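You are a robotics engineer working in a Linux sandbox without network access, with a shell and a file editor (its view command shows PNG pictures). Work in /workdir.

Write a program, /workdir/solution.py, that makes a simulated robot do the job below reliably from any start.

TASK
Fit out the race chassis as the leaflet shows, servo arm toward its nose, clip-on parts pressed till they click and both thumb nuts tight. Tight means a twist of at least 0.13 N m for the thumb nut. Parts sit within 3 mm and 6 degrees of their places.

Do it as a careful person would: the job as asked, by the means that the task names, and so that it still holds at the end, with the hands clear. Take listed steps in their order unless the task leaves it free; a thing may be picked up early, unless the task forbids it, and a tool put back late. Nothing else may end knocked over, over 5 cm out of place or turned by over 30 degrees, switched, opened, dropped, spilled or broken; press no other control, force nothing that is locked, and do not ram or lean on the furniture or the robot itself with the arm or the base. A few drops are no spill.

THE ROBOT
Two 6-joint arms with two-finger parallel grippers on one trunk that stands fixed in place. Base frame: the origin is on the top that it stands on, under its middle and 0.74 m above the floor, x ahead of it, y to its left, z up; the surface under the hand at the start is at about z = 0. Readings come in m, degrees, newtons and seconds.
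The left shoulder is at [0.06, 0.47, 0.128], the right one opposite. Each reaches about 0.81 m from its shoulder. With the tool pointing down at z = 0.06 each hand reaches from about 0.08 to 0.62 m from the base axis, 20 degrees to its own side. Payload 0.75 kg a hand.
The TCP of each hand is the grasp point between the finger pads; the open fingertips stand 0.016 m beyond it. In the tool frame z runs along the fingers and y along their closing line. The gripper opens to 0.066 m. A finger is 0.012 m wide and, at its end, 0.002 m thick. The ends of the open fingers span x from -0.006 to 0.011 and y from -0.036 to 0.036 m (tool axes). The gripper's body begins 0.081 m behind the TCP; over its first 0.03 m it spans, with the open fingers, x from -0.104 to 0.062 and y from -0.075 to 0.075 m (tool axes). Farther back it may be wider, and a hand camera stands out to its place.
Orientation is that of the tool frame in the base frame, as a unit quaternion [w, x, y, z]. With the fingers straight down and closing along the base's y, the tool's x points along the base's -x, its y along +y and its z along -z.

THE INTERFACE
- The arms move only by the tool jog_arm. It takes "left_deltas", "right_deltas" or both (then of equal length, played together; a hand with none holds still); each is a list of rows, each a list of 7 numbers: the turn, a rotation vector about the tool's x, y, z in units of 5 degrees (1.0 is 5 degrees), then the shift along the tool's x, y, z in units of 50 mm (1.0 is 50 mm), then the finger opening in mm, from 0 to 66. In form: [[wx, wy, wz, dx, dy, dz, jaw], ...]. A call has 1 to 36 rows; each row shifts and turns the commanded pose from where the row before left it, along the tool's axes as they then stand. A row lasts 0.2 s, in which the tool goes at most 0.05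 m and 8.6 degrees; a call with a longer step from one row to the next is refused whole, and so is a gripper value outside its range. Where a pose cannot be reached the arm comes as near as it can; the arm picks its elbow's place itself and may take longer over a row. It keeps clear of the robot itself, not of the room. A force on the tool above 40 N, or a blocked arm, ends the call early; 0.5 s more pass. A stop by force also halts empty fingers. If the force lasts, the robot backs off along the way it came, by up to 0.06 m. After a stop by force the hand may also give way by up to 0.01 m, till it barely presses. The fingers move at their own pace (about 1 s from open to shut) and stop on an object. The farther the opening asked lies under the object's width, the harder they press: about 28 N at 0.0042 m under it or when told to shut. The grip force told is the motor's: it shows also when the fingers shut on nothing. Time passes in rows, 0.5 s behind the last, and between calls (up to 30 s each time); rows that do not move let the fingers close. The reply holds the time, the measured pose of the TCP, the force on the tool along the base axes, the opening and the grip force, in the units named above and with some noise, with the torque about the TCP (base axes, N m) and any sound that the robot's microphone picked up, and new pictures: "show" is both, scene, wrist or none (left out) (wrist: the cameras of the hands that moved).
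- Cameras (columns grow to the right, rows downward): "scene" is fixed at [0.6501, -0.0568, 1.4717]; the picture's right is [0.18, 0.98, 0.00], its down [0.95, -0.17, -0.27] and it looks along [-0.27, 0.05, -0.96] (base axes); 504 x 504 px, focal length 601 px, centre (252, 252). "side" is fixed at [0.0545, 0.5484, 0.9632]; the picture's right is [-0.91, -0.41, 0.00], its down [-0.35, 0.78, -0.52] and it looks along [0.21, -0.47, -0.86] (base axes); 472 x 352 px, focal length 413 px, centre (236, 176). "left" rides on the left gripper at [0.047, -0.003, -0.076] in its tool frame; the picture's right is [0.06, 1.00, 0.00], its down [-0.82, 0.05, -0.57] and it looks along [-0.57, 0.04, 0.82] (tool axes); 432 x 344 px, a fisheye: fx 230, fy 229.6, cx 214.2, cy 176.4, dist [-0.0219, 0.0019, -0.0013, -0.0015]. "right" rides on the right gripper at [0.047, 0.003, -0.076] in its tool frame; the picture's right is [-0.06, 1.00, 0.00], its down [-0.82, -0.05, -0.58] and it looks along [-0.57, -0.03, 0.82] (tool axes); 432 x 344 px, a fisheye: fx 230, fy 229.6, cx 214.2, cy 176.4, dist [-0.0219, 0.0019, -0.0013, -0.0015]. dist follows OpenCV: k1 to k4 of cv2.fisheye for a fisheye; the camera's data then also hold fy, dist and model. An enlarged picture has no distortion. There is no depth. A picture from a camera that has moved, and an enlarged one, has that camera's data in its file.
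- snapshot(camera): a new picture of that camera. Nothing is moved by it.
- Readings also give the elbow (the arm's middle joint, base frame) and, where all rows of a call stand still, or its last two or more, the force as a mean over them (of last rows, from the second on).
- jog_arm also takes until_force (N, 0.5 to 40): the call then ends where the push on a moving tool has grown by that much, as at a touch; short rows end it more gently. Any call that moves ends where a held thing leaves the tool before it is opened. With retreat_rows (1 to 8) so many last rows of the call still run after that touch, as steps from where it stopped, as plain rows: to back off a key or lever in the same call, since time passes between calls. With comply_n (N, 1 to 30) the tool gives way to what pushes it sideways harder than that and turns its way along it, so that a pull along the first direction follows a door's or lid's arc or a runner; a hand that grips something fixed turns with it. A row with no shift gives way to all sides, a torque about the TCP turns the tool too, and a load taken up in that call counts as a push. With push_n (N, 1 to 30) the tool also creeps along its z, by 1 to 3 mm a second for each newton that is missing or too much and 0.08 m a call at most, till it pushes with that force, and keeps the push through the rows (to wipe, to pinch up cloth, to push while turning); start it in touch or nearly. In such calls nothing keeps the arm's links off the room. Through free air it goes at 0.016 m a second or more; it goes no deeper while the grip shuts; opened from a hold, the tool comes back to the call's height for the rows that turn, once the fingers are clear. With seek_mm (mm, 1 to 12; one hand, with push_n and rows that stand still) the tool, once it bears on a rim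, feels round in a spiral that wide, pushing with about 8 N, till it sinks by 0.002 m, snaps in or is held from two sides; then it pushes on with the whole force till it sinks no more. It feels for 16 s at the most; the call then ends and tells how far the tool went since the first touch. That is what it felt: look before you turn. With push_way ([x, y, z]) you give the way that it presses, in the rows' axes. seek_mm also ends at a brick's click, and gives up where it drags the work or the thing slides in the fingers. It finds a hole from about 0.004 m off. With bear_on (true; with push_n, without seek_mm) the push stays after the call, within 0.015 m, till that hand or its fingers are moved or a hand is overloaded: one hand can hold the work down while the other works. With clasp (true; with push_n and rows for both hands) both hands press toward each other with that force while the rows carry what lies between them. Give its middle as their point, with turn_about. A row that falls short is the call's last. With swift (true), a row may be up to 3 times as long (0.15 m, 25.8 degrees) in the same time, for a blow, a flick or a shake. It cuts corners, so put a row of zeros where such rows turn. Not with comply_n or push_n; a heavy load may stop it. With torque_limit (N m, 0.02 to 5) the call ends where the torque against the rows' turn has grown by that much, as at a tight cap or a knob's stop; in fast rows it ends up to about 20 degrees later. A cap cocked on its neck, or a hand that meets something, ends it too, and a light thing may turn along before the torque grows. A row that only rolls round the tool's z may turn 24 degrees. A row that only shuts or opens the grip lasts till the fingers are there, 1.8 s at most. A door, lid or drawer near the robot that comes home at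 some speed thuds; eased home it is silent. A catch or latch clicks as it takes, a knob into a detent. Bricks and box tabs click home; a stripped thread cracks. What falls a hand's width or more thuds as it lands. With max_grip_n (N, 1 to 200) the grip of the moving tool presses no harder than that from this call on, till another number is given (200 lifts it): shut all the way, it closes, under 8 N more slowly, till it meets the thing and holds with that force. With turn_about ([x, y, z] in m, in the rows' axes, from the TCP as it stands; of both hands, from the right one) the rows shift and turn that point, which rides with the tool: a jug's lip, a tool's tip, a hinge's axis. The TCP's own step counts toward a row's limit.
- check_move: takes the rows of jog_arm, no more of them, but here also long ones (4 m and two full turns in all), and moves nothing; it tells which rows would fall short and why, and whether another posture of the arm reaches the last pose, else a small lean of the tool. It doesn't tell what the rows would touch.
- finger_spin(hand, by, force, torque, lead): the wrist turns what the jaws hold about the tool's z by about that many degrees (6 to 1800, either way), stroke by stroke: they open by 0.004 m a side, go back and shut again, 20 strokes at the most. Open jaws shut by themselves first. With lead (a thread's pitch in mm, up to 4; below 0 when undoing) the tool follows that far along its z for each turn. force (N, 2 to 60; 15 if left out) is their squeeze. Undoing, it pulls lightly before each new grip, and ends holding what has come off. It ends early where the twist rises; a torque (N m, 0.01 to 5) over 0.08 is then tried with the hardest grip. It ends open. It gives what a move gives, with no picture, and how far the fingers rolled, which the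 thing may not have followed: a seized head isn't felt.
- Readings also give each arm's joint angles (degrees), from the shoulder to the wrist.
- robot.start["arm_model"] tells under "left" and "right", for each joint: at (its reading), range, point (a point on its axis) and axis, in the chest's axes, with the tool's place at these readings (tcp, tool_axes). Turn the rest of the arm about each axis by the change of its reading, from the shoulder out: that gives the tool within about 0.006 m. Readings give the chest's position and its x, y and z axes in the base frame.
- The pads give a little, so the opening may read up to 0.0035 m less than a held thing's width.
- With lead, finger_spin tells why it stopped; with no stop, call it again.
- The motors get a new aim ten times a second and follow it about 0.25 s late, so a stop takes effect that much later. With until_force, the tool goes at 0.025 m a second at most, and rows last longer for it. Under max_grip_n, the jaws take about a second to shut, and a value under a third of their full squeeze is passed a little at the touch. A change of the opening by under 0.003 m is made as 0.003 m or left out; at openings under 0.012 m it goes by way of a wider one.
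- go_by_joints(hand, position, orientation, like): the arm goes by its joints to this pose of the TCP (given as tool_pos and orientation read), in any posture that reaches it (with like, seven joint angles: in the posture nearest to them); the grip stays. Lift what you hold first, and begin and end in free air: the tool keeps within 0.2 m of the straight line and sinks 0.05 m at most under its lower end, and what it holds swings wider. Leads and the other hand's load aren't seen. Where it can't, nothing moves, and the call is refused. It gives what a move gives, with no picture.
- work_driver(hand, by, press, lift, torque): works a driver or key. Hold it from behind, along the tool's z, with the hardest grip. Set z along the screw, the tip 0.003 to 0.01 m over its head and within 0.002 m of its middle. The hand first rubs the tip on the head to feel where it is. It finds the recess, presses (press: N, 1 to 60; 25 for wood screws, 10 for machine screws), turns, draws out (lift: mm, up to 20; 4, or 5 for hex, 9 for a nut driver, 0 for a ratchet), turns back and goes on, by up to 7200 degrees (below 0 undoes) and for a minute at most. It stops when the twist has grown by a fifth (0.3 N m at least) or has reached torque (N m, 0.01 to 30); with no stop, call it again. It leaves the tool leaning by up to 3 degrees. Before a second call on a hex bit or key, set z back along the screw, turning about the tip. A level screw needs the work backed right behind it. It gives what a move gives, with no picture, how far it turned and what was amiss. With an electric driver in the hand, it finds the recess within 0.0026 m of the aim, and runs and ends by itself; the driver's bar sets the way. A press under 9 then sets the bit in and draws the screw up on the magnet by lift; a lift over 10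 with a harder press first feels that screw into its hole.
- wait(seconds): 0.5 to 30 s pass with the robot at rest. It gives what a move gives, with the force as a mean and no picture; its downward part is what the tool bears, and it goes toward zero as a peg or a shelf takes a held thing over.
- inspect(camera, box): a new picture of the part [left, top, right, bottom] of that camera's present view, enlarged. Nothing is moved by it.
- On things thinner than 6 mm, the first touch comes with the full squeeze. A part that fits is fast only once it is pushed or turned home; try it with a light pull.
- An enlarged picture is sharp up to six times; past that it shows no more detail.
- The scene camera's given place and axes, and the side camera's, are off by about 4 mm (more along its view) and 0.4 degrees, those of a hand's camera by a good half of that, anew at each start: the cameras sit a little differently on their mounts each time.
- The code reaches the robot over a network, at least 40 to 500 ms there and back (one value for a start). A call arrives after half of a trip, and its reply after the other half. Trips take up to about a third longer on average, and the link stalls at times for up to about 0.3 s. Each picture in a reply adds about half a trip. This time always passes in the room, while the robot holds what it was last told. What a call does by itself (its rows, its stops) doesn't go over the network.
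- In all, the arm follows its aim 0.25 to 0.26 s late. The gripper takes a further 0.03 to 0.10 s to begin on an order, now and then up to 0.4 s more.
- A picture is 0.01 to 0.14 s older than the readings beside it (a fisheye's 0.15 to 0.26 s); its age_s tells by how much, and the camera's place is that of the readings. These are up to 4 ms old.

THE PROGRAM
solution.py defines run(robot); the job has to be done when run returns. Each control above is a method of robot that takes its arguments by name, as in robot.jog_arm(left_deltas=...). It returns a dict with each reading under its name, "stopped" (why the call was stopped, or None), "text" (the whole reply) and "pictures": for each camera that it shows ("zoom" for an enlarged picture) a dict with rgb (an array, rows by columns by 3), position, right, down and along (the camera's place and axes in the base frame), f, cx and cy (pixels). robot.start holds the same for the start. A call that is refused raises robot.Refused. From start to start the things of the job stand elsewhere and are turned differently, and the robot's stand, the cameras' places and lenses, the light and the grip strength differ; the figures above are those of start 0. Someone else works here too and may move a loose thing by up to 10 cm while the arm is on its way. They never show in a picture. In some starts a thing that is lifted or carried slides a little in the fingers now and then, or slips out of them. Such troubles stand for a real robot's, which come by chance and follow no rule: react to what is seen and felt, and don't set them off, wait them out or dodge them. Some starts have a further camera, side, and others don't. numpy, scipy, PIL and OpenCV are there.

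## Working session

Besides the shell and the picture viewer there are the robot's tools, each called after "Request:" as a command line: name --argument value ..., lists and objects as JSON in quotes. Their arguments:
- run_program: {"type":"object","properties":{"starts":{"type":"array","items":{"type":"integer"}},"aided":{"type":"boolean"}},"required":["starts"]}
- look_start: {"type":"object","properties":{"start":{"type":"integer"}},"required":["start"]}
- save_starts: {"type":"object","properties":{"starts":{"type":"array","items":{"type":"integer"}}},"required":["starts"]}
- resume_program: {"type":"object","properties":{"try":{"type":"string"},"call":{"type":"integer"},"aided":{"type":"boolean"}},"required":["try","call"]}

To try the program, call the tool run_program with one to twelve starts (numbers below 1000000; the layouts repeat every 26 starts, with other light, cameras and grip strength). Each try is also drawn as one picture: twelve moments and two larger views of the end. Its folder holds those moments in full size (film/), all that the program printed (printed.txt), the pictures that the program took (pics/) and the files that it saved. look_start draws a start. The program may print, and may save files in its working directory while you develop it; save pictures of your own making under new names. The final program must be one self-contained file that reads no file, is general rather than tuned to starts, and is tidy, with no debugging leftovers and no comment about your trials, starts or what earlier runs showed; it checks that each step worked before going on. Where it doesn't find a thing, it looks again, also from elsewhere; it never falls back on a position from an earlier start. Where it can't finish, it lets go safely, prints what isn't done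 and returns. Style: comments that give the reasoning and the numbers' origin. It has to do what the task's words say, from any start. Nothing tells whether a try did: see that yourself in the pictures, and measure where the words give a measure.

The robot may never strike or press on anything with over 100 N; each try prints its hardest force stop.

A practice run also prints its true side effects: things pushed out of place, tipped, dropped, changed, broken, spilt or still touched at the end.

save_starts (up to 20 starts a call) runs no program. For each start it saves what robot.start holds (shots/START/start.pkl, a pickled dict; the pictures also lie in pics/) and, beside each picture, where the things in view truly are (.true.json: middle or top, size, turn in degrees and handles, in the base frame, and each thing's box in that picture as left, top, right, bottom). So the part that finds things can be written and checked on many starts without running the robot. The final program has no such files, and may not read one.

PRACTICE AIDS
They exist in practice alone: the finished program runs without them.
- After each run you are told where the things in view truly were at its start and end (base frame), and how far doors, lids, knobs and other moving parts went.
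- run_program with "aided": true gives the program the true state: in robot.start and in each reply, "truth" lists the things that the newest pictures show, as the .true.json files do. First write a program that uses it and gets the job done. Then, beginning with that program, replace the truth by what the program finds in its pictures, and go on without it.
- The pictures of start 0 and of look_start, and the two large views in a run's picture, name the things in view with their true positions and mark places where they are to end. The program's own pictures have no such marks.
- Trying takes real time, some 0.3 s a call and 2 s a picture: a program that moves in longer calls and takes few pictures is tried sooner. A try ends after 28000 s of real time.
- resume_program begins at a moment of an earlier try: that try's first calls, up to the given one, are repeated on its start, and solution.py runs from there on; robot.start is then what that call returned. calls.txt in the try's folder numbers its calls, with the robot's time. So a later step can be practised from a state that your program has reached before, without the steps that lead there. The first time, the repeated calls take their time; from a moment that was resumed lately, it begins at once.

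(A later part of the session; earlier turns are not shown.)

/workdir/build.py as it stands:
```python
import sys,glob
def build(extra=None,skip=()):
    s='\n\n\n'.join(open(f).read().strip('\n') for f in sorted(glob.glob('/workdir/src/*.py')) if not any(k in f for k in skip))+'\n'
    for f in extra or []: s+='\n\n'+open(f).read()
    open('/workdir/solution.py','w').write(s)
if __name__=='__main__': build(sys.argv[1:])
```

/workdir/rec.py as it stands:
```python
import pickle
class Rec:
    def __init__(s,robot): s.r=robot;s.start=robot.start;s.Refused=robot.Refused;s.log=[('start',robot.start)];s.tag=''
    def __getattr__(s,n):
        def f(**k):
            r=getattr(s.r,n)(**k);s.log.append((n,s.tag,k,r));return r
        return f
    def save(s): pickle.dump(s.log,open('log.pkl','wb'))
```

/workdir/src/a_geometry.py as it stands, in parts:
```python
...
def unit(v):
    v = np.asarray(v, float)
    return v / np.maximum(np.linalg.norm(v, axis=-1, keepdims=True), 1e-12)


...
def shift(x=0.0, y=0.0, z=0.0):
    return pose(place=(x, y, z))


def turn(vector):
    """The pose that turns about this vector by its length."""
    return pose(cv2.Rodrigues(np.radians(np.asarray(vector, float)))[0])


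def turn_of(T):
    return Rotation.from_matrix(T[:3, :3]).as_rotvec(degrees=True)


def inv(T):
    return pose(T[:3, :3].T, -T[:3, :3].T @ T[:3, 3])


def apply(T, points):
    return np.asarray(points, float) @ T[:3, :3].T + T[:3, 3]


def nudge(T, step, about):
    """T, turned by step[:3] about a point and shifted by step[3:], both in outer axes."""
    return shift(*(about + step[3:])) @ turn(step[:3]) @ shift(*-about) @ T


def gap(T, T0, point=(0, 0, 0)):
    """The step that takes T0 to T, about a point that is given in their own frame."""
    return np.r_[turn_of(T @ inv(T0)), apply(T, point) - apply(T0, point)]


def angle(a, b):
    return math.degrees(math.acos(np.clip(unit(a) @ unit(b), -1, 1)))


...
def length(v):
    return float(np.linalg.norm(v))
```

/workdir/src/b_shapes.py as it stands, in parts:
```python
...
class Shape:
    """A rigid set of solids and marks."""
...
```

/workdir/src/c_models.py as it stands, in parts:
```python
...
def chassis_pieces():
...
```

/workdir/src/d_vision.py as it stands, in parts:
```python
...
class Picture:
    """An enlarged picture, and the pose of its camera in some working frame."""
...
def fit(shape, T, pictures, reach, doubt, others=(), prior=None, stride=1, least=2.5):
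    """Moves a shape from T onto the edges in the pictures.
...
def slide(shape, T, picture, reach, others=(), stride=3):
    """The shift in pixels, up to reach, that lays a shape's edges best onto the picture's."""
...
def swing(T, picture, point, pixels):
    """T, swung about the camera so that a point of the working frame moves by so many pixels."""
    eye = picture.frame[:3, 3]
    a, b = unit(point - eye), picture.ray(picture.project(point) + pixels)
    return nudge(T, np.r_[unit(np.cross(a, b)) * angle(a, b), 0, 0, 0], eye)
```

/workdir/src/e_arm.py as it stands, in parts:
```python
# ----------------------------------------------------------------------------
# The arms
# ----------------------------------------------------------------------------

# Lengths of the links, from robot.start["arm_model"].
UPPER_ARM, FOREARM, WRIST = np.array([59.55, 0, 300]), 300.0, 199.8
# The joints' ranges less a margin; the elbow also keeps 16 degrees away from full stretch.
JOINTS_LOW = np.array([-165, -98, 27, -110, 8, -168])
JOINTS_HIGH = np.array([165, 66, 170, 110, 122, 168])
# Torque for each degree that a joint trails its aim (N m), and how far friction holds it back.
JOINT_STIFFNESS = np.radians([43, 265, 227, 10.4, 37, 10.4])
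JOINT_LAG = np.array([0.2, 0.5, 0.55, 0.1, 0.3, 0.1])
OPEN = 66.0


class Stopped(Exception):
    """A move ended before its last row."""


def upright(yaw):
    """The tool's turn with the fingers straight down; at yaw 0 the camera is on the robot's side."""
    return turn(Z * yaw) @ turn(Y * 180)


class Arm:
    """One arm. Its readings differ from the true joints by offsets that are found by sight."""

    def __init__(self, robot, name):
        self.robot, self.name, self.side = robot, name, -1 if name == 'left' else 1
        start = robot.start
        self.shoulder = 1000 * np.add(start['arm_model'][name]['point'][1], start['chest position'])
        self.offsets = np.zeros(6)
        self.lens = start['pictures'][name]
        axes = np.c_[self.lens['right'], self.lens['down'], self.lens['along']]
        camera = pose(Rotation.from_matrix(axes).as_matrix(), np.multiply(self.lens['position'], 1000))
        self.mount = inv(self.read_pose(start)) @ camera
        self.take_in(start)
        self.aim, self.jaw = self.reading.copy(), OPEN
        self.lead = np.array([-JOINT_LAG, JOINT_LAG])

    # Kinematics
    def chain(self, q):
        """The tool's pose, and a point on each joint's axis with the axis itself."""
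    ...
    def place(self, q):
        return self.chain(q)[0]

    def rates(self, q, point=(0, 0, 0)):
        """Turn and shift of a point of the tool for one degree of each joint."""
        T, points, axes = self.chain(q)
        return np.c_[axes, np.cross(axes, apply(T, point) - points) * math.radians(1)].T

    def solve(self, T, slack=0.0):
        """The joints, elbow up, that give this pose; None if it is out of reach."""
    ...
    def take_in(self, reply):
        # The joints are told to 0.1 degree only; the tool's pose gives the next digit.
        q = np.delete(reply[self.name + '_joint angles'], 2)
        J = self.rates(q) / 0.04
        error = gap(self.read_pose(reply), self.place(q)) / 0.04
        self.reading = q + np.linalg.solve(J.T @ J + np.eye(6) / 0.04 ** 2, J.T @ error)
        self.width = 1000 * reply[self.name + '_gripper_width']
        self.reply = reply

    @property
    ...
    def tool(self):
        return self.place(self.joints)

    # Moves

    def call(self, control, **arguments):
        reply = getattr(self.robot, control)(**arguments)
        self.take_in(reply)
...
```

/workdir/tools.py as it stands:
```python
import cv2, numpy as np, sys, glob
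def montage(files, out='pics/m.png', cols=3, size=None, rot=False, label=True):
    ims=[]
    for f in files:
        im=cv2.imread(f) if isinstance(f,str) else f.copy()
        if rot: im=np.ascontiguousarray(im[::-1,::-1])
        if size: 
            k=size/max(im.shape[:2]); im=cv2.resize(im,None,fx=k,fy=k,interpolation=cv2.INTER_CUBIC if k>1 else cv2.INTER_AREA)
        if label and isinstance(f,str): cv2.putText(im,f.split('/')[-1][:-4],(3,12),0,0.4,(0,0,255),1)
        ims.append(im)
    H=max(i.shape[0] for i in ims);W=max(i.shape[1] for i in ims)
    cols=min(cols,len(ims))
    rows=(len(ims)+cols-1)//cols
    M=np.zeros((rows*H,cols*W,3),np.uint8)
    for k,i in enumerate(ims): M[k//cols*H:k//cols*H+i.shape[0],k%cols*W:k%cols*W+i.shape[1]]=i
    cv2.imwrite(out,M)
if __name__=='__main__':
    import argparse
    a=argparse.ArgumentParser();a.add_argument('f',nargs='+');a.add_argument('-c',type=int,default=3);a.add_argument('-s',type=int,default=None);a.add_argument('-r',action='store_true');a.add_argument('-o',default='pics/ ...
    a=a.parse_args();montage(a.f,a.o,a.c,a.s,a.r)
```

View /workdir/start0/pics/000_side.png

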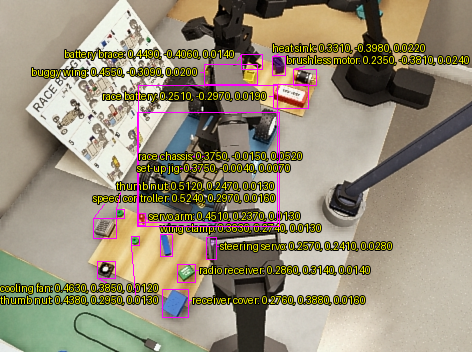

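```bash
cd /workdir; python - <<'E'
s=open('src/e_arm.py').read()
head=s[:s.index("    # Moves")]
head=head.replace('''# Torque for each degree that a joint trails its aim (N m), and how far friction holds it back.
JOINT_STIFFNESS = np.radians([43, 265, 227, 10.4, 37, 10.4])
JOINT_LAG = np.array([0.2, 0.5, 0.55, 0.1, 0.3, 0.1])
OPEN = 66.0
''','''# Torque for each degree that a joint trails its aim (N m), from pressing on the table.
JOINT_STIFFNESS = np.radians([43, 265, 227, 10.4, 37, 10.4])
OPEN = 66.0
TIP = np.array([0, 0, 16.0])
# At this height of the TCP a held part passes 20 mm over the chassis' rear tower.
TRAVEL_HEIGHT = 170.0
''')
head=head.replace('''        self.take_in(start)
        self.aim, self.jaw = self.reading.copy(), OPEN
        self.lead = np.array([-JOINT_LAG, JOINT_LAG])
''','''        self.told_mount = self.mount.copy()
        self.take_in(start)
        self.aim, self.jaw, self.in_step = self.reading.copy(), OPEN, False
        self.trim, self.heard = np.zeros((2, 6)), ''
''')
head=head.replace('''        self.reply = reply
''','''        self.reply = reply
''').replace('''        return self.place(self.joints)
''','''        return self.place(self.joints)

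    @property
    def eye(self):
        return self.tool @ self.mount
''')
body='''    # Sight

    def zoom(self, point, size):
        """An enlarged picture of about size mm round a point."""
        lens, local = self.lens, apply(inv(self.eye), point)
        off_axis = math.radians(angle(local, Z))
        off_axis *= np.polyval([*lens['dist'][::-1], 1], off_axis ** 2)
        pixel = (lens['cx'], lens['cy']) + lens['f'] * off_axis * unit(local[:2])
        height, width = lens['rgb'].shape[:2]
        half = np.clip(lens['f'] * math.atan2(size / 2, length(local)), width / 12, height / 2)
        pixel = np.clip(pixel, half, (width - half, height - half))
        reply = self.robot.inspect(camera=self.name, box=[int(v) for v in (*pixel - half, *pixel + half)])
        return Picture(reply['pictures']['zoom'], self.eye)

    def viewpoint(self, point, distance, yaw, slant):
        """The tool pose that shows a point in the clear, just ahead of the open fingers.

        The line of sight runs slant degrees from straight down, toward the heading yaw.
        """
        sight = turn(Y * -16)[:3, 2]
        T = upright(yaw) @ turn(Y * (16 - slant))
        return shift(*(point - apply(T, self.mount[:3, 3] + sight * distance))) @ T

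    # Moves

    def call(self, control, **arguments):
        reply = getattr(self.robot, control)(**arguments)
        self.take_in(reply)
        self.heard += ' '.join(line for line in reply['text'].splitlines() if 'sound' in line)
        return reply

    def fall_in_step(self):
        """Rows add up from the robot's own last command; an absolute move makes that known."""
        aim = np.clip(self.reading + self.lead(self.joints).mean(0), JOINTS_LOW, JOINTS_HIGH)
        T = self.place(aim)
        x, y, z, w = Rotation.from_matrix(T[:3, :3]).as_quat()
        self.call('go_by_joints', hand=self.name, position=(T[:3, 3] / 1000).tolist(),
                  orientation=[float(v) for v in (w, x, y, z)], like=np.insert(aim, 2, 0).tolist())
        self.aim, self.in_step = aim, True

    def play(self, aims, jaw=None, hold=0, **options):
        """Leads the aim through these joint readings, in rows that jog_arm takes."""
        self.jaw = self.jaw if jaw is None else float(np.clip(jaw, 0, OPEN))
        steps, q, T = [], self.aim, self.place(self.aim)
        pending = list(aims)
        pending += (pending[-1:] or [q]) * hold
        while pending:
            T_next = self.place(pending[0])
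            step = inv(T) @ T_next
            if length(step[:3, 3]) > 49 or length(turn_of(step)) > 8.5:
                pending.insert(0, (q + pending[0]) / 2)
                continue
            q, T = pending.pop(0), T_next
            steps.append((q, [*(turn_of(step) / 5), *(step[:3, 3] / 50), self.jaw]))
        for first in range(0, len(steps), 36):
            batch = steps[first:first + 36]
            rows = [[float(v) for v in row] for _, row in batch]
            reply = self.call('jog_arm', **{self.name + '_deltas': rows}, **options)
            self.aim = batch[-1][0]
            if reply['stopped'] or 'out of reach' in reply['text']:
                self.aim, self.in_step = self.reading.copy(), False
                raise Stopped(reply['stopped'] or 'out of reach')

    def lead(self, q):
        """How far the aim has to lie from joints that are falling (row 0) or rising (row 1).

        Measured by rocking each joint: the shoulder's sag and friction grow with the reach.
        """
        reach = length(apply(self.place(q), (0, 0, -WRIST))[:2] - self.shoulder[:2])
        sag = np.array([0, 0.06 - 0.0031 * reach, -0.3, 0, 0, 0])
        friction = np.array([0.15, 0.35 + 0.0019 * reach, 0.38, 0.15, 0.19, 0.1])
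        return np.array([sag - friction, sag + friction]) + self.trim

    def aim_for(self, q, q_before):
        """The aim that brings the joints from q_before to q against their friction."""
        rising = (1 + np.clip((q - q_before) / 0.05, -1, 1)) / 2
        low, high = self.lead(q)
        return q - self.offsets + low + (high - low) * rising

    def learn_lead(self, asked):
        """Notes how far each joint that was asked to move, in free air, trails its aim."""
        surplus = np.clip(self.aim - self.reading - self.lead(self.joints), -0.6, 0.6)
        for j in np.flatnonzero(np.abs(asked) > 0.05):
            k = int(asked[j] > 0)
            self.trim[k, j] += 0.7 * surplus[k, j]
            self.trim[1 - k, j] += 0.35 * surplus[k, j]

    def follow(self, path, jaw=None, hold=1, free=True):
        path = [self.joints] + path
        # The way that each joint goes is judged over the last few rows.
        self.play([self.aim_for(q, path[max(0, k - 3)]) for k, q in enumerate(path[1:])], jaw, hold)
        if free:
            self.learn_lead(path[-1] - path[max(0, len(path) - 5)])

    def line(self, T, start=None, pace=12.0):
        """Joints along the straight line to T, at most pace mm or half as many degrees apart."""
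        start = self.tool if start is None else start
        step = gap(T, start)
        count = math.ceil(max(length(step[3:]), 2 * length(step[:3]), 0.1) / pace)
        path = [self.solve(nudge(start, step * k / count, start[:3, 3]), slack=6)
                for k in range(1, count + 1)]
        if any(q is None for q in path):
            raise Stopped('out of reach')
        return path

    def glide(self, T, pace=12.0, jaw=None, hold=1, free=True):
        """Moves the tool along a straight line to T."""
        self.follow(self.line(T, pace=pace), jaw, hold, free)

    def settle(self, T, point=TIP, within=0.4, tries=6):
        """Works off what friction has left of the way to T, judged at a point of the tool.

        A big joint that is moved stops up to a millimetre off, so small errors are left to the
        wrist, at the cost of a few tenths of a degree.
        """
        weight = np.array([0.6, 0.6, 0.8, 1, 1, 1])
        for _ in range(tries):
            error = gap(T, self.tool, point) * weight
            if length(error[3:5]) < within and length(error) < 2.5 * within:
                break
            J, options = self.rates(self.joints, point) * weight[:, None], []
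            for big in itertools.product((0, 1), repeat=3):
                used = J * (*big, 1, 1, 1)
                step = np.linalg.lstsq(used, error, rcond=None)[0]
                options.append((length(used @ step - error) ** 2 + (0.06 * length(used)) ** 2, step))
            self.follow([self.joints + min(options, key=lambda o: o[0])[1]], hold=2)

    def raised(self, T, height):
        """T lifted to this height; where that is out of reach, the tool leans outward."""
        T = shift(z=max(0.0, height - T[2, 3])) @ T
        axis = np.cross(unit((T[:3, 3] - self.shoulder) * (1, 1, 0)), Z)
        for lean in itertools.chain(range(0, 50, 2), range(-2, -30, -2)):
            leaning = nudge(T, np.r_[axis * lean, 0, 0, 0], T[:3, 3])
            if self.solve(leaning) is not None:
                return leaning
        raise Stopped('out of reach')

    def travel(self, T, jaw=None, height=TRAVEL_HEIGHT):
        """Goes up to a safe height, across, and straight down to T."""
        if self.tool[2, 3] < height - 10:
            self.glide(self.raised(self.tool, height), pace=20, hold=0, free=False)
        if not self.in_step:
            self.fall_in_step()
        over = self.raised(T, height)
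        start, sweep = self.joints, self.solve(over) - self.joints
        count = math.ceil(np.abs(sweep / (3, 3, 4, 5, 5, 7)).max()) + 2
        path = [start + sweep * (1 - math.cos(math.pi * k / count)) / 2 for k in range(1, count + 1)]
        # Joints that turn evenly may let the tool dip on the way.
        path = [q if self.place(q)[2, 3] > height - 10 else self.solve(self.raised(self.place(q), height - 10))
                for q in path]
        self.follow(path, jaw, hold=2)
        if T[2, 3] < over[2, 3] - 0.1:
            self.glide(T, pace=15, hold=2)

    def yield_to(self, q, force, point):
        """How far the joints give when a point of the tool presses with this force (N, base axes)."""
        torque = self.rates(q, point)[3:].T @ force / math.radians(1) / 1000
        return torque / JOINT_STIFFNESS
'''
open('src/e_arm.py','w').write(head+body)
open('src/f_calibration.py','w').write('''# ----------------------------------------------------------------------------
# Calibration: the chassis serves as the target for both hand cameras.
# ----------------------------------------------------------------------------

CHASSIS_HEIGHT = 26.0


def calibrate(arms, chassis, middle, sightings):
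    """Fits the arms' joint offsets, their cameras' mounts and the chassis' pose to all sightings.

    A sighting: (arm, joint readings, the chassis in the camera's frame, the fit's information).
    """
    for _ in range(4):
        # Priors: the task's figures for joints and cameras; the chassis lies level on its jig.
        doubt = np.r_[0.15, 0.15, 99, 999, 999, 1.5, np.tile([2] * 6 + [0.35] * 3 + [2.5] * 3, 2)]
        away = np.r_[np.degrees(np.cross(Z, chassis[:3, 2])), 0, 0, chassis[2, 3] - CHASSIS_HEIGHT,
                     np.ravel([(arm.offsets, gap(arm.mount, arm.told_mount)) for arm in arms])]
        normal, pull, misfits = np.diag(doubt ** -2), -away / doubt ** 2, []
        for arm, reading, seen, information in sightings:
            q = reading + arm.offsets
            tool = arm.place(q)
            point, axes = apply(arm.mount @ seen, middle), tool[:3, :3]
            by_joints = arm.rates(q, point)
            lever = np.cross(np.eye(3), point - arm.mount[:3, 3]).T * math.radians(1)
            by_mount = np.block([[axes, 0 * axes], [axes @ lever, axes]])
            J = np.zeros((6, 30))
            first = 6 + 12 * arms.index(arm)
            J[:, :6], J[:, first:first + 12] = -np.eye(6), np.c_[by_joints, by_mount]
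            scatter = (np.linalg.inv(information + 1e-3 * np.eye(6)) + 0.04 ** 2 * by_joints @ by_joints.T
                       + np.diag(np.square([0.1] * 3 + [0.25] * 3)))
            error, weight = gap(tool @ arm.mount @ seen, chassis, middle), np.linalg.inv(scatter)
            misfits.append(math.sqrt(error @ weight @ error / 6))
            weight /= 1 + misfits[-1] / 3
            normal += J.T @ weight @ J
            pull -= J.T @ weight @ error
        step = np.linalg.solve(normal, pull)
        chassis = nudge(chassis, step[:6], apply(chassis, middle))
        for arm, (offsets, mount) in zip(arms, step[6:].reshape(2, 2, 6)):
            arm.offsets = arm.offsets + offsets
            arm.mount = nudge(arm.mount, mount, arm.mount[:3, 3])
    return chassis, misfits
''')
E
cat > x2.py <<'E'
def run(robot):
    R=Rec(robot);L=Arm(R,'left');A=Arm(R,'right');arms=[L,A]
    try:
        t=[t for t in robot.start['truth'] if t['name']=='race chassis'][0] if isinstance(robot.start['truth'],list) else None
        C=shift(t['centre'][0]*1e3,t['centre'][1]*1e3+1,26);S=Shape(chassis_pieces(),3);print(C[:3,3])
        park=lambda a:a.travel(shift(230,-420*a.side,240)@upright(0))
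        sight=[];park(A)
        for a in arms:
            s=-a.side
            for yaw,slant,dist,y in [(-45,20,330,0),(-45,35,290,-20),(-100,30,290,0),(0,30,290,20),(-60,5,280,70),(40,20,280,70),(-150,20,280,60),(-60,50,330,0),(-20,0,380,50)]:
                P=apply(C,(0,y*s,10));T=a.viewpoint(P,dist,yaw*s,slant)
                if a.solve(T) is None or T[2,3]<150: print('skip',yaw,slant,T[:3,3]);continue
                a.travel(T);R.tag='cal';p=a.zoom(P,260)
                px,sc=slide(S,C,p,75 if len([x for x in sight if x[0] is a])<3 else 30);T0=swing(C,p,P,px)
                f=fit(S,T0,[p],14,(3,3,3,10,10,10))
                sight.append((a,a.reading.copy(),inv(p.frame)@f.T,f.information));e=gap(f.T,C)
                C,m=calibrate(arms,C,S.middle,sight)
                print(a.name,yaw,slant,px,'%.2f %.2f'%(sc,f.support),e,np.array(m[-3:]))
            park(a)
        print(C[:3,3],turn_of(C),np.array(m))
        for a in arms: print(a.offsets,gap(a.mount,a.told_mount))
        rng=np.random.default_rng(0);a=L
        for k in range(6):
            T=shift(*(rng.uniform([250,20,130],[380,150,140])))@upright(rng.uniform(-120,20))@turn(Y*-rng.uniform(5,20))
            if a.solve(T) is None: continue
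            a.travel(T);o=[gap(a.tool,T,TIP)[3:]];n=len(R.log);a.settle(T);o+=[len(R.log)-n,gap(a.tool,T,TIP)]
            T=shift(z=-4)@T;a.glide(T,pace=2);print(*o,gap(a.tool,T,TIP)[3:])
    finally: R.save()
E
python build.py rec.py x2.py; python - <<'E'
import pickle
L=pickle.load(open('/workdir/runs/009_start4/log.pkl','rb'));print(str(L[0][1]['truth'])[:300])
E
```

```text
[{'name': 'steering servo', 'centre': [0.235, 0.271, 0.028], 'size': [0.02, 0.054, 0.044], 'yaw': -174.0, 'tilt': 0, 'foot_top_z': [0.006, 0.05]}, {'name': 'radio receiver', 'centre': [0.205, 0.348, 0.014], 'size': [0.034, 0.024, 0.016], 'yaw': 35.0, 'tilt': 0, 'foot_top_z': [0.006, 0.022]}, {'name'
```

Request:
run_program --starts '[10]' --aided true

```text
start 10: the program ran to its end; ended at 149 s after 74 calls; force stops 0; side effects: none; picture: runs/014_start10/film.png
truly, at the start (base frame, m): steering servo middle [0.226, 0.339, 0.028], turned -100.0 degrees; radio receiver middle [0.215, 0.389, 0.014], turned 119.0 degrees; speed controller middle [0.354, 0.299, 0.017], turned 31.0 degrees; brushless motor middle [0.205, -0.322, 0.024], turned -92.0 degrees; race battery middle [0.218, -0.232, 0.019], turned 83.0 degrees; battery brace middle [0.369, -0.361, 0.014], turned 166.0 degrees; buggy wing middle [0.384, -0.244, 0.02], turned -92.0 degrees; servo arm middle [0.296, 0.331, 0.013], turned -100.0 degrees; receiver cover middle [0.296, 0.433, 0.017], turned 163.0 degrees; cooling fan middle [0.366, 0.394, 0.012], turned -100.0 degrees; heat sink middle [0.459, -0.388, 0.014], turned 177.0 degrees; thumb nut middle [0.45, 0.286, 0.013], turned -155.0 degrees; thumb nut middle [0.483, 0.385, 0.01], turned -90.0 degrees; wing clamp middle [0.421, 0.407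, 0.013], turned 125.0 degrees; race chassis middle [0.325, 0.035, 0.052], turned -90.0 degrees; set-up jig middle [0.325, 0.046, 0.007], turned -90.0 degrees
truly, at the end (base frame, m): steering servo middle [0.226, 0.339, 0.028], turned -100.0 degrees; radio receiver middle [0.215, 0.389, 0.014], turned 119.0 degrees; speed controller middle [0.354, 0.299, 0.017], turned 31.0 degrees; brushless motor middle [0.205, -0.322, 0.024], turned -92.0 degrees; race battery middle [0.218, -0.232, 0.019], turned 83.0 degrees; battery brace middle [0.369, -0.361, 0.014], turned 166.0 degrees; buggy wing middle [0.384, -0.244, 0.02], turned -92.0 degrees; servo arm middle [0.296, 0.331, 0.013], turned -100.0 degrees; receiver cover middle [0.296, 0.433, 0.017], turned 163.0 degrees; cooling fan middle [0.366, 0.394, 0.012], turned -100.0 degrees; heat sink middle [0.459, -0.388, 0.014], turned 177.0 degrees; thumb nut middle [0.45, 0.286, 0.013], turned -155.0 degrees; thumb nut middle [0.483, 0.385, 0.01], turned -90.0 degrees; wing clamp middle [0.421, 0.407, 0.013], turned 125.0 degrees; race chassis middle [0.325, 0.035, 0.052], turned -90.0 degrees; set-up jig middle [0.325, 0.046, 0.007], turned -90.0 degrees
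.73 [ 0.32078265 -0.02913037  0.07488457 -0.12539259  0.80957723  0.52293431] [0.40110491 0.67516141 0.64408603]
skip -20 0 [355.56200215  80.44250057 334.00776421]
skip -45 20 [288.9919229   -8.48500202 275.22403976]
right -45 35 [9. 3.] 0.25 0.76 [  2.51010537   3.15075696  -5.64201012 -10.72619325   5.41407431
   0.14248726] [0.65842682 0.67330721 0.10072952]
right -100 30 [3. 0.] 0.62 0.81 [-0.28724719  0.20331148 -0.20855923 -2.4134687   2.70731919 -1.39516249] [0.67093853 0.29073063 0.28853481]
right 0 30 [0. 0.] 0.60 0.75 [0.13566511 0.04347501 0.03509661 0.91302768 0.47170161 0.79491645] [0.26151127 0.39508243 0.24706877]
skip -60 5 [332.26615516 -29.17605238 231.95299286]
right 40 20 [0. 0.] 0.65 0.76 [0.43021417 0.11318438 0.07205529 0.11173697 0.64866349 0.17427356] [0.4538028  0.38193145 0.52680212]
skip -150 20 [359.96017412 -44.11349561 227.67721711]
right -60 50 [0. 0.] 0.57 0.71 [-0.01222653  0.23190285  0.01301912 -0.04769619  0.05955904  0.34432806] [0.39245895 0.55062333 0.35861636]
skip -20 0 [351.81647501 -10.46124007 329.88013964]
[324.78205214  32.93093284  27.03859252] [ 0.08788562  0.05075708 -0.44761201] [0.15968896 0.25560533 0.54402531 0.4444171  0.51788678 0.40881113
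 0.67200815 0.63858059 0.32633509 0.48214963 0.39245895 0.55062333
 0.35861636]
[ 0.62753552  0.18978814 -0.25197025  0.16228831 -1.01750894  2.83754434] [ 0.2482272   0.15903322 -0.07442744  0.98702892 -0.83594557  2.53825516]
[ 0.51361847  0.01024668  0.17194529 -2.3782212   0.49343134 -4.72501837] [ 0.06280954 -0.11181554 -0.15107252  3.35161514  0.57298769 -0.52614253]
[-0.48293779  0.00982089 -0.2984312 ] 1 [-0.02368425 -0.31227895  0.00958098  0.39103614 -0.00486493 -0.78763338] [ 0.11256894  1.2429673  -0.51110752]
[0.28578197 0.25945217 0.23897319] 0 [ 0.13874857 -0.12563518  0.05023371  0.28578197  0.25945217  0.23897319] [ 0.15729438  0.07922918 -0.87907362]
[ 0.78318274 -0.42515231 -0.08540068] 6 [-0.62976522  0.29476009 -0.05788456 -0.7102394  -2.00915538  0.75800873] [-0.15226526  1.04310388 -1.66831503]
[ 0.49818644 -0.14617626  0.53915355] 5 [-0.1639538   0.05013221  0.16399475 -0.256901   -0.14056128  0.54775077] [-0.67129021  0.3324803  -0.19240849]
[-0.9296397  -0.46995417 -1.43951613] 3 [ 0.36167017 -0.09274253  0.01941002 -0.25469652 -0.01843476  0.05494177] [-0.30780506  0.2256706   1.36164215]
[-0.38833843  0.80213393  0.54015227] 4 [-0.09195137 -0.23016238 -0.06197621 -0.35677282  0.08777087  0.15260434] [-0.97887177  0.0300148  -1.17691099]
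```

```bash
cd /workdir; cat > x3.py <<'E'
def run(robot):
    R=Rec(robot);L=Arm(R,'left');A=Arm(R,'right');D=[]
    a=L;A.travel(shift(230,-420,240)@upright(0))
    T=shift(340,60,135)@upright(-40)@turn(Y*-12);a.travel(T);q=a.aim.copy();print(a.reading)
    amp=np.array([1,3,1.5,1,1,1])
    for t in np.r_[np.linspace(0,1,26),np.linspace(1,-1,51),np.linspace(-1,0,26)]:
        a.play([q+amp*t]);D.append((a.aim.copy(),a.reading.copy()))
    for k in range(4):
        a.call('wait',seconds=2);D.append((a.aim.copy(),a.reading.copy()))
    for t in (0.5,-0.5,0.5,0.0):
        a.play([q+amp*t]);D.append((a.aim.copy(),a.reading.copy()))
        for k in range(4):
            a.play([],hold=1);D.append((a.aim.copy(),a.reading.copy()))
    pickle.dump(D,open('D.pkl','wb'))
E
python build.py rec.py x3.py
cat > plot.py <<'E'
import numpy as np,cv2
def plot(series,out='/workdir/pics/plot.png',w=620,h=300,cols=2):
    ims=[]
    for name,curves in series:
        im=np.full((h,w,3),255,np.uint8);A=np.concatenate([np.c_[x,y] for x,y in curves]);lo,hi=A.min(0),A.max(0);hi=np.maximum(hi,lo+1e-6)
        for (x,y),c in zip(curves,[(200,0,0),(0,0,200),(0,150,0),(0,150,200),(150,0,150),(0,0,0)]*9):
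            P=((np.c_[x,y]-lo)/(hi-lo)*(w-70,-(h-40))+(55,h-20)).astype(np.int32);cv2.polylines(im,[P],False,c,1,cv2.LINE_AA)
            for p in P: cv2.circle(im,tuple(int(v) for v in p),2,c,-1)
        for t,p in((f'{hi[1]:.2f}',(0,22)),(f'{lo[1]:.2f}',(0,h-20)),(f'{lo[0]:.2f}',(50,h-4)),(f'{hi[0]:.2f}',(w-55,h-4)),(name,(w//2,12))): cv2.putText(im,t,p,0,0.45,(0,0,0))
        ims.append(im)
    from tools import montage;montage(ims,out,cols)
E
```

```text
(no output)
```

Request:
run_program --starts '[10]' --aided true

```text
start 10: the program ran to its end; ended at 120 s after 132 calls; force stops 0; side effects: none; picture: runs/015_start10/film.png
truly, at the start (base frame, m): steering servo middle [0.226, 0.339, 0.028], turned -100.0 degrees; radio receiver middle [0.215, 0.389, 0.014], turned 119.0 degrees; speed controller middle [0.354, 0.299, 0.017], turned 31.0 degrees; brushless motor middle [0.205, -0.322, 0.024], turned -92.0 degrees; race battery middle [0.218, -0.232, 0.019], turned 83.0 degrees; battery brace middle [0.369, -0.361, 0.014], turned 166.0 degrees; buggy wing middle [0.384, -0.244, 0.02], turned -92.0 degrees; servo arm middle [0.296, 0.331, 0.013], turned -100.0 degrees; receiver cover middle [0.296, 0.433, 0.017], turned 163.0 degrees; cooling fan middle [0.366, 0.394, 0.012], turned -100.0 degrees; heat sink middle [0.459, -0.388, 0.014], turned 177.0 degrees; thumb nut middle [0.45, 0.286, 0.013], turned -155.0 degrees; thumb nut middle [0.483, 0.385, 0.01], turned -90.0 degrees; wing clamp middle [0.421, 0.407, 0.013], turned 125.0 degrees; race chassis middle [0.325, 0.035, 0.052], turned -90.0 degrees; set-up jig middle [0.325, 0.046, 0.007], turned -90.0 degrees
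truly, at the end (base frame, m): steering servo middle [0.226, 0.339, 0.028], turned -100.0 degrees; radio receiver middle [0.215, 0.389, 0.014], turned 119.0 degrees; speed controller middle [0.354, 0.299, 0.017], turned 31.0 degrees; brushless motor middle [0.205, -0.322, 0.024], turned -92.0 degrees; race battery middle [0.218, -0.232, 0.019], turned 83.0 degrees; battery brace middle [0.369, -0.361, 0.014], turned 166.0 degrees; buggy wing middle [0.384, -0.244, 0.02], turned -92.0 degrees; servo arm middle [0.296, 0.331, 0.013], turned -100.0 degrees; receiver cover middle [0.296, 0.433, 0.017], turned 163.0 degrees; cooling fan middle [0.366, 0.394, 0.012], turned -100.0 degrees; heat sink middle [0.459, -0.388, 0.014], turned 177.0 degrees; thumb nut middle [0.45, 0.286, 0.013], turned -155.0 degrees; thumb nut middle [0.483, 0.385, 0.01], turned -90.0 degrees; wing clamp middle [0.421, 0.407, 0.013], turned 125.0 degrees; race chassis middle [0.325, 0.035, 0.052], turned -90.0 degrees; set-up jig middle [0.325, 0.046, 0.007], turned -90.0 degrees
[57.09468331 20.85655595 80.03317396 -3.61966003 67.80926441 17.9037618 ]
```

```bash
cd /workdir; python - <<'E'
import pickle,numpy as np,glob
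from plot import plot
D=np.array(pickle.load(open(sorted(glob.glob('runs/*/D.pkl'))[-1],'rb')));n=np.arange(len(D))
plot([(f'J{j+1}',[(n,D[:,0,j]-D[0,1,j]),(n,D[:,1,j]-D[0,1,j])]) for j in range(6)],w=700,h=330)
E
```

```text
(no output)
```

View /workdir/pics/plot.png

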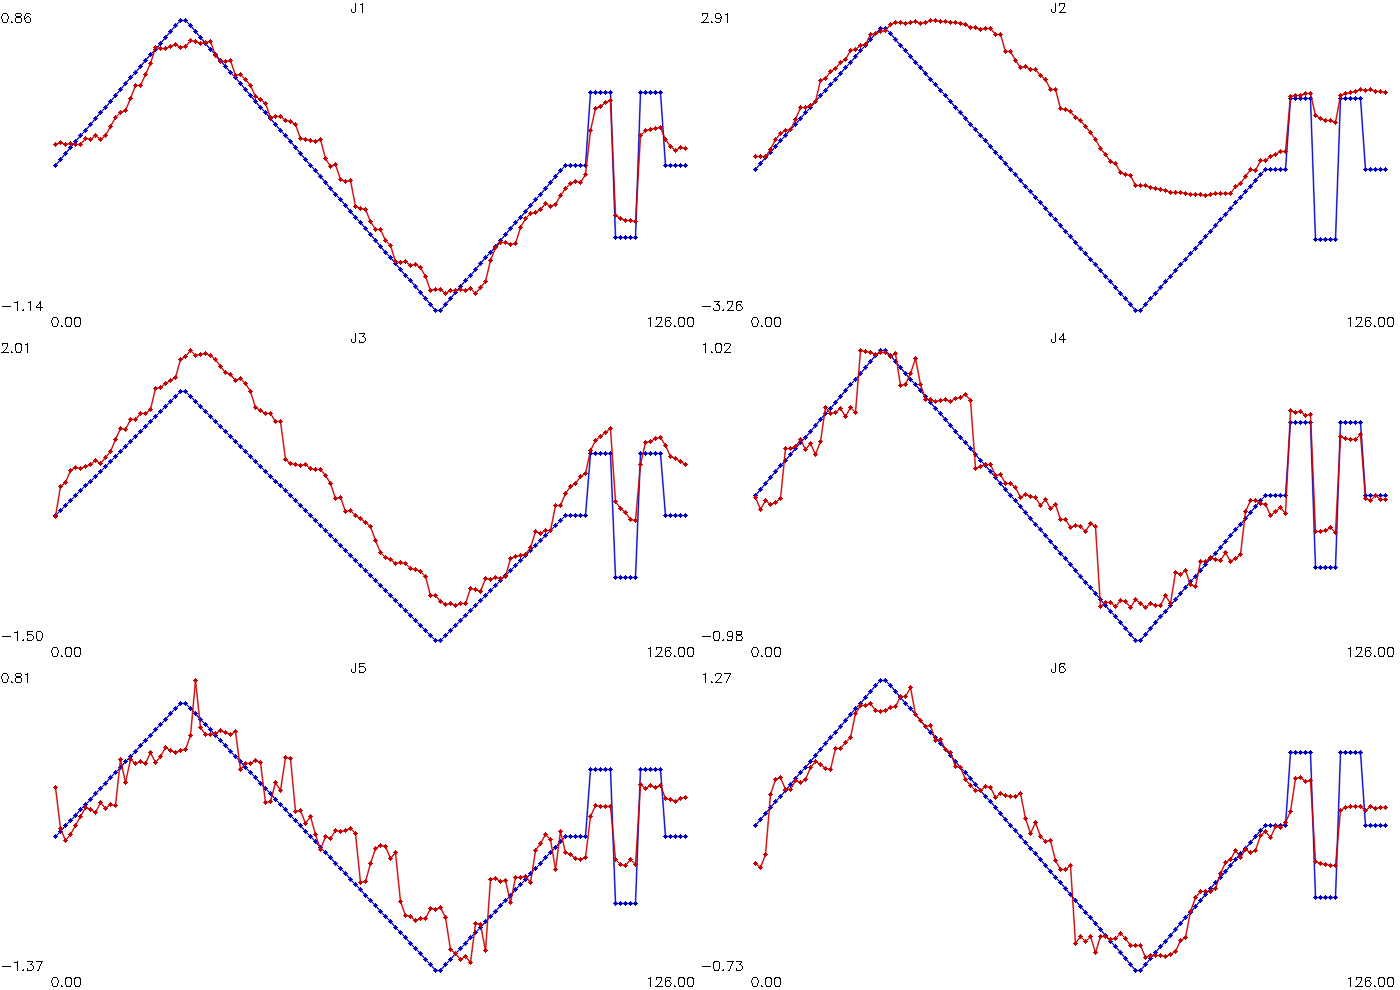

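```bash
cd /workdir; sed -i 's/a.play(\[q+amp\*t\]);D/a.play([q+amp*t+[0,0,0,0,0,1.5],q+amp*t]);D/' x3.py; python build.py rec.py x3.py
cat > p1.py <<'E'
import pickle,numpy as np,glob
from plot import plot
D=np.array(pickle.load(open(sorted(glob.glob('runs/*/D.pkl'))[-1],'rb')));n=np.arange(len(D))
plot([(f'J{j+1}',[(n,D[:,0,j]-D[0,1,j]),(n,D[:,1,j]-D[0,1,j])]) for j in range(6)],w=600,h=260)
E
```

```text
(no output)
```

Request:
run_program --starts '[10]' --aided true

```text
start 10: the program ran to its end; ended at 142 s after 132 calls; force stops 0; side effects: none; picture: runs/016_start10/film.png
truly, at the start (base frame, m): steering servo middle [0.226, 0.339, 0.028], turned -100.0 degrees; radio receiver middle [0.215, 0.389, 0.014], turned 119.0 degrees; speed controller middle [0.354, 0.299, 0.017], turned 31.0 degrees; brushless motor middle [0.205, -0.322, 0.024], turned -92.0 degrees; race battery middle [0.218, -0.232, 0.019], turned 83.0 degrees; battery brace middle [0.369, -0.361, 0.014], turned 166.0 degrees; buggy wing middle [0.384, -0.244, 0.02], turned -92.0 degrees; servo arm middle [0.296, 0.331, 0.013], turned -100.0 degrees; receiver cover middle [0.296, 0.433, 0.017], turned 163.0 degrees; cooling fan middle [0.366, 0.394, 0.012], turned -100.0 degrees; heat sink middle [0.459, -0.388, 0.014], turned 177.0 degrees; thumb nut middle [0.45, 0.286, 0.013], turned -155.0 degrees; thumb nut middle [0.483, 0.385, 0.01], turned -90.0 degrees; wing clamp middle [0.421, 0.407, 0.013], turned 125.0 degrees; race chassis middle [0.325, 0.035, 0.052], turned -90.0 degrees; set-up jig middle [0.325, 0.046, 0.007], turned -90.0 degrees
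truly, at the end (base frame, m): steering servo middle [0.226, 0.339, 0.028], turned -100.0 degrees; radio receiver middle [0.215, 0.389, 0.014], turned 119.0 degrees; speed controller middle [0.354, 0.299, 0.017], turned 31.0 degrees; brushless motor middle [0.205, -0.322, 0.024], turned -92.0 degrees; race battery middle [0.218, -0.232, 0.019], turned 83.0 degrees; battery brace middle [0.369, -0.361, 0.014], turned 166.0 degrees; buggy wing middle [0.384, -0.244, 0.02], turned -92.0 degrees; servo arm middle [0.296, 0.331, 0.013], turned -100.0 degrees; receiver cover middle [0.296, 0.433, 0.017], turned 163.0 degrees; cooling fan middle [0.366, 0.394, 0.012], turned -100.0 degrees; heat sink middle [0.459, -0.388, 0.014], turned 177.0 degrees; thumb nut middle [0.45, 0.286, 0.013], turned -155.0 degrees; thumb nut middle [0.483, 0.385, 0.01], turned -90.0 degrees; wing clamp middle [0.421, 0.407, 0.013], turned 125.0 degrees; race chassis middle [0.325, 0.035, 0.052], turned -90.0 degrees; set-up jig middle [0.325, 0.046, 0.007], turned -90.0 degrees
[57.15851715 20.93609236 80.01581866 -3.69139535 67.69745456 18.00043099]
```

```bash
cd /workdir; python p1.py
```

```text
(no output)
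```

View /workdir/pics/plot.png

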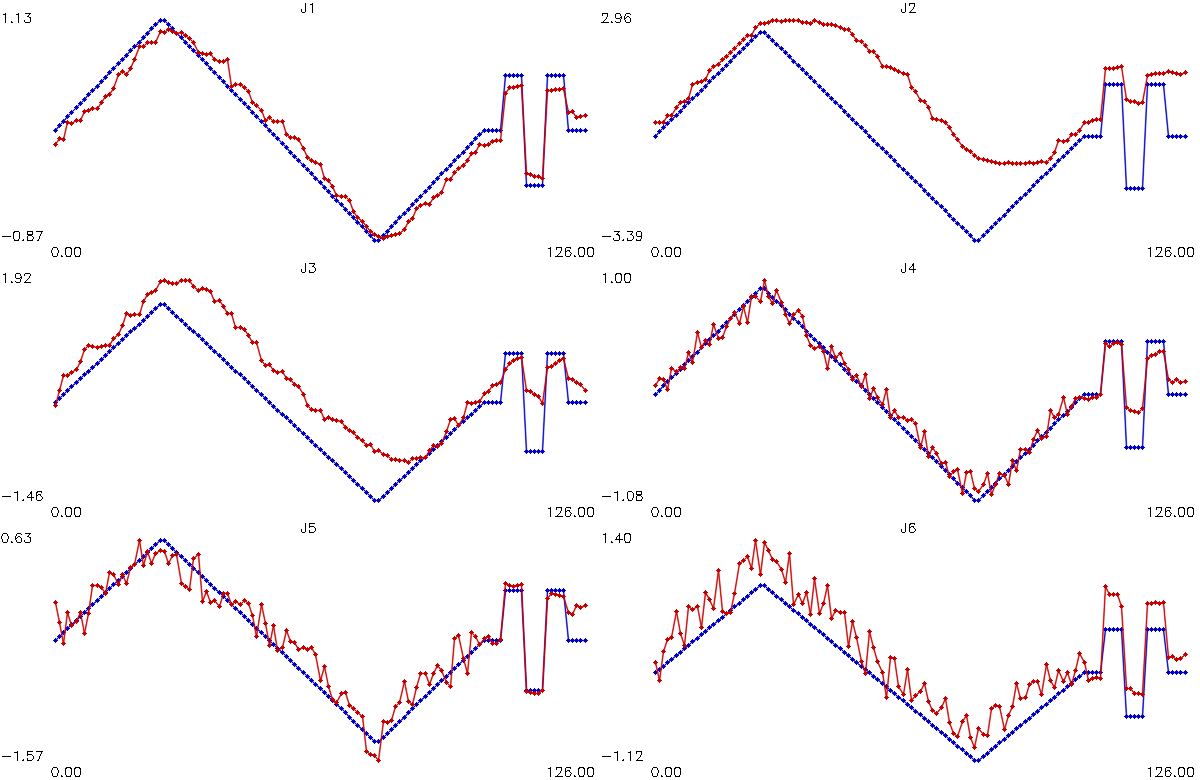

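```bash
cd /workdir; python - <<'E'
from dev import *
st=pickle.load(open('runs/014_start10/log.pkl','rb'))[0][1]
class R: start=st
a=Arm(R,'left')
for run in('015','016'):
    D=np.array(pickle.load(open(f'runs/{run}_start10/D.pkl','rb')))
    for seg in (slice(3,26),slice(48,77)):
        Q=D[seg,1];n=np.arange(len(Q));P=np.array([apply(a.place(q),TIP) for q in Q])
        det=lambda A:A-np.polynomial.polynomial.polyval(n,np.polynomial.polynomial.polyfit(n,A,2)).T
        print(run,'joint sd',det(Q).std(0),'tip sd',det(P).std(0),'step sd',np.diff(det(P),axis=0).std(0))
    print(np.corrcoef(np.diff(det(Q),axis=0).T))
E
cat runs/016_start10/calls.txt | sed -n '8,12p' | cut -c1-300
```

```text
015 joint sd [0.05 0.08 0.06 0.11 0.07 0.06] tip sd [0.56 0.43 0.91] step sd [0.5  0.54 1.01]
015 joint sd [0.05 0.08 0.08 0.1  0.12 0.13] tip sd [0.51 0.28 0.65] step sd [0.51 0.43 0.84]
[[ 1.   -0.39  0.16 -0.16 -0.35  0.44]
 [-0.39  1.   -0.45  0.28  0.63 -0.04]
 [ 0.16 -0.45  1.   -0.28 -0.48  0.32]
 [-0.16  0.28 -0.28  1.    0.64 -0.26]
 [-0.35  0.63 -0.48  0.64  1.   -0.33]
 [ 0.44 -0.04  0.32 -0.26 -0.33  1.  ]]
016 joint sd [0.04 0.06 0.08 0.07 0.1  0.18] tip sd [0.27 0.4  0.62] step sd [0.29 0.54 0.8 ]
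016 joint sd [0.03 0.1  0.06 0.08 0.1  0.15] tip sd [0.34 0.37 0.86] step sd [0.38 0.43 0.82]
[[ 1.   -0.27  0.45 -0.57 -0.32  0.17]
 [-0.27  1.   -0.44  0.21  0.39  0.15]
 [ 0.45 -0.44  1.   -0.34 -0.56  0.12]
 [-0.57  0.21 -0.34  1.    0.23 -0.32]
 [-0.32  0.39 -0.56  0.23  1.   -0.3 ]
 [ 0.17  0.15  0.12 -0.32 -0.3   1.  ]]
8 15.4 s jog_arm
9 16.4 s jog_arm
10 17.4 s jog_arm
11 18.3 s jog_arm
12 19.3 s jog_arm
```

```bash
cd /workdir
python - <<'E'
import json
for s in range(26):
    th={}
    for c in('scene','left','right'):
        for t in json.load(open(f'shots/{s}/pics/000_{c}.true.json'))['things']: th[(t['name'],*t['centre'])]=t
    ch=[t for t in th.values() if t['name']=='race chassis'][0]['centre']
    print(s,[int(v*1e3) for v in ch[:2]],len(th),[(t['name'].split()[-1],t['tilt']) for t in th.values() if t['tilt']>3])
E
```

```text
0 [375, -15] 16 [('controller', 13), ('cover', 12)]
1 [325, -115] 16 [('cover', 11), ('nut', 90), ('clamp', 11)]
2 [325, -15] 16 [('receiver', 17), ('arm', 90), ('cover', 9), ('sink', 8)]
3 [375, -115] 16 [('motor', 14), ('cover', 9), ('sink', 8), ('nut', 39), ('nut', 16)]
4 [325, -15] 16 [('sink', 8)]
5 [375, 35] 16 [('battery', 6), ('brace', 5), ('wing', 5), ('arm', 90), ('nut', 90)]
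6 [325, -115] 16 [('controller', 11), ('brace', 5), ('nut', 37)]
7 [325, -15] 16 [('receiver', 17), ('cover', 8)]
8 [375, -65] 16 [('motor', 153), ('nut', 30)]
9 [375, -65] 16 [('servo', 13), ('motor', 70), ('sink', 8), ('nut', 32)]
10 [325, 35] 16 [('sink', 90), ('nut', 43)]
11 [375, 35] 16 [('brace', 8), ('cover', 12), ('clamp', 90)]
12 [375, -115] 16 [('brace', 23), ('nut', 17)]
13 [325, 85] 16 [('battery', 7), ('sink', 8), ('nut', 35)]
14 [325, 35] 16 [('fan', 13), ('nut', 20), ('clamp', 90)]
15 [325, 35] 16 [('receiver', 14), ('sink', 8), ('nut', 37)]
16 [325, -15] 16 [('motor', 7), ('sink', 8), ('nut', 36)]
17 [325, 35] 16 [('cover', 18), ('nut', 51)]
18 [325, -15] 16 [('cover', 12), ('sink', 8)]
19 [325, -15] 16 [('receiver', 16), ('controller', 11), ('brace', 5), ('sink', 8), ('nut', 17), ('clamp', 12)]
20 [375, 85] 16 [('arm', 29)]
21 [375, 35] 16 [('motor', 81), ('brace', 5), ('nut', 30), ('nut', 34), ('clamp', 26)]
22 [375, -115] 16 [('receiver', 19), ('brace', 5), ('fan', 14), ('nut', 38), ('clamp', 11)]
23 [375, -65] 16 [('nut', 19)]
24 [375, -15] 16 [('nut', 90)]
25 [325, -15] 16 [('servo', 14), ('fan', 21), ('nut', 34), ('clamp', 12)]
```

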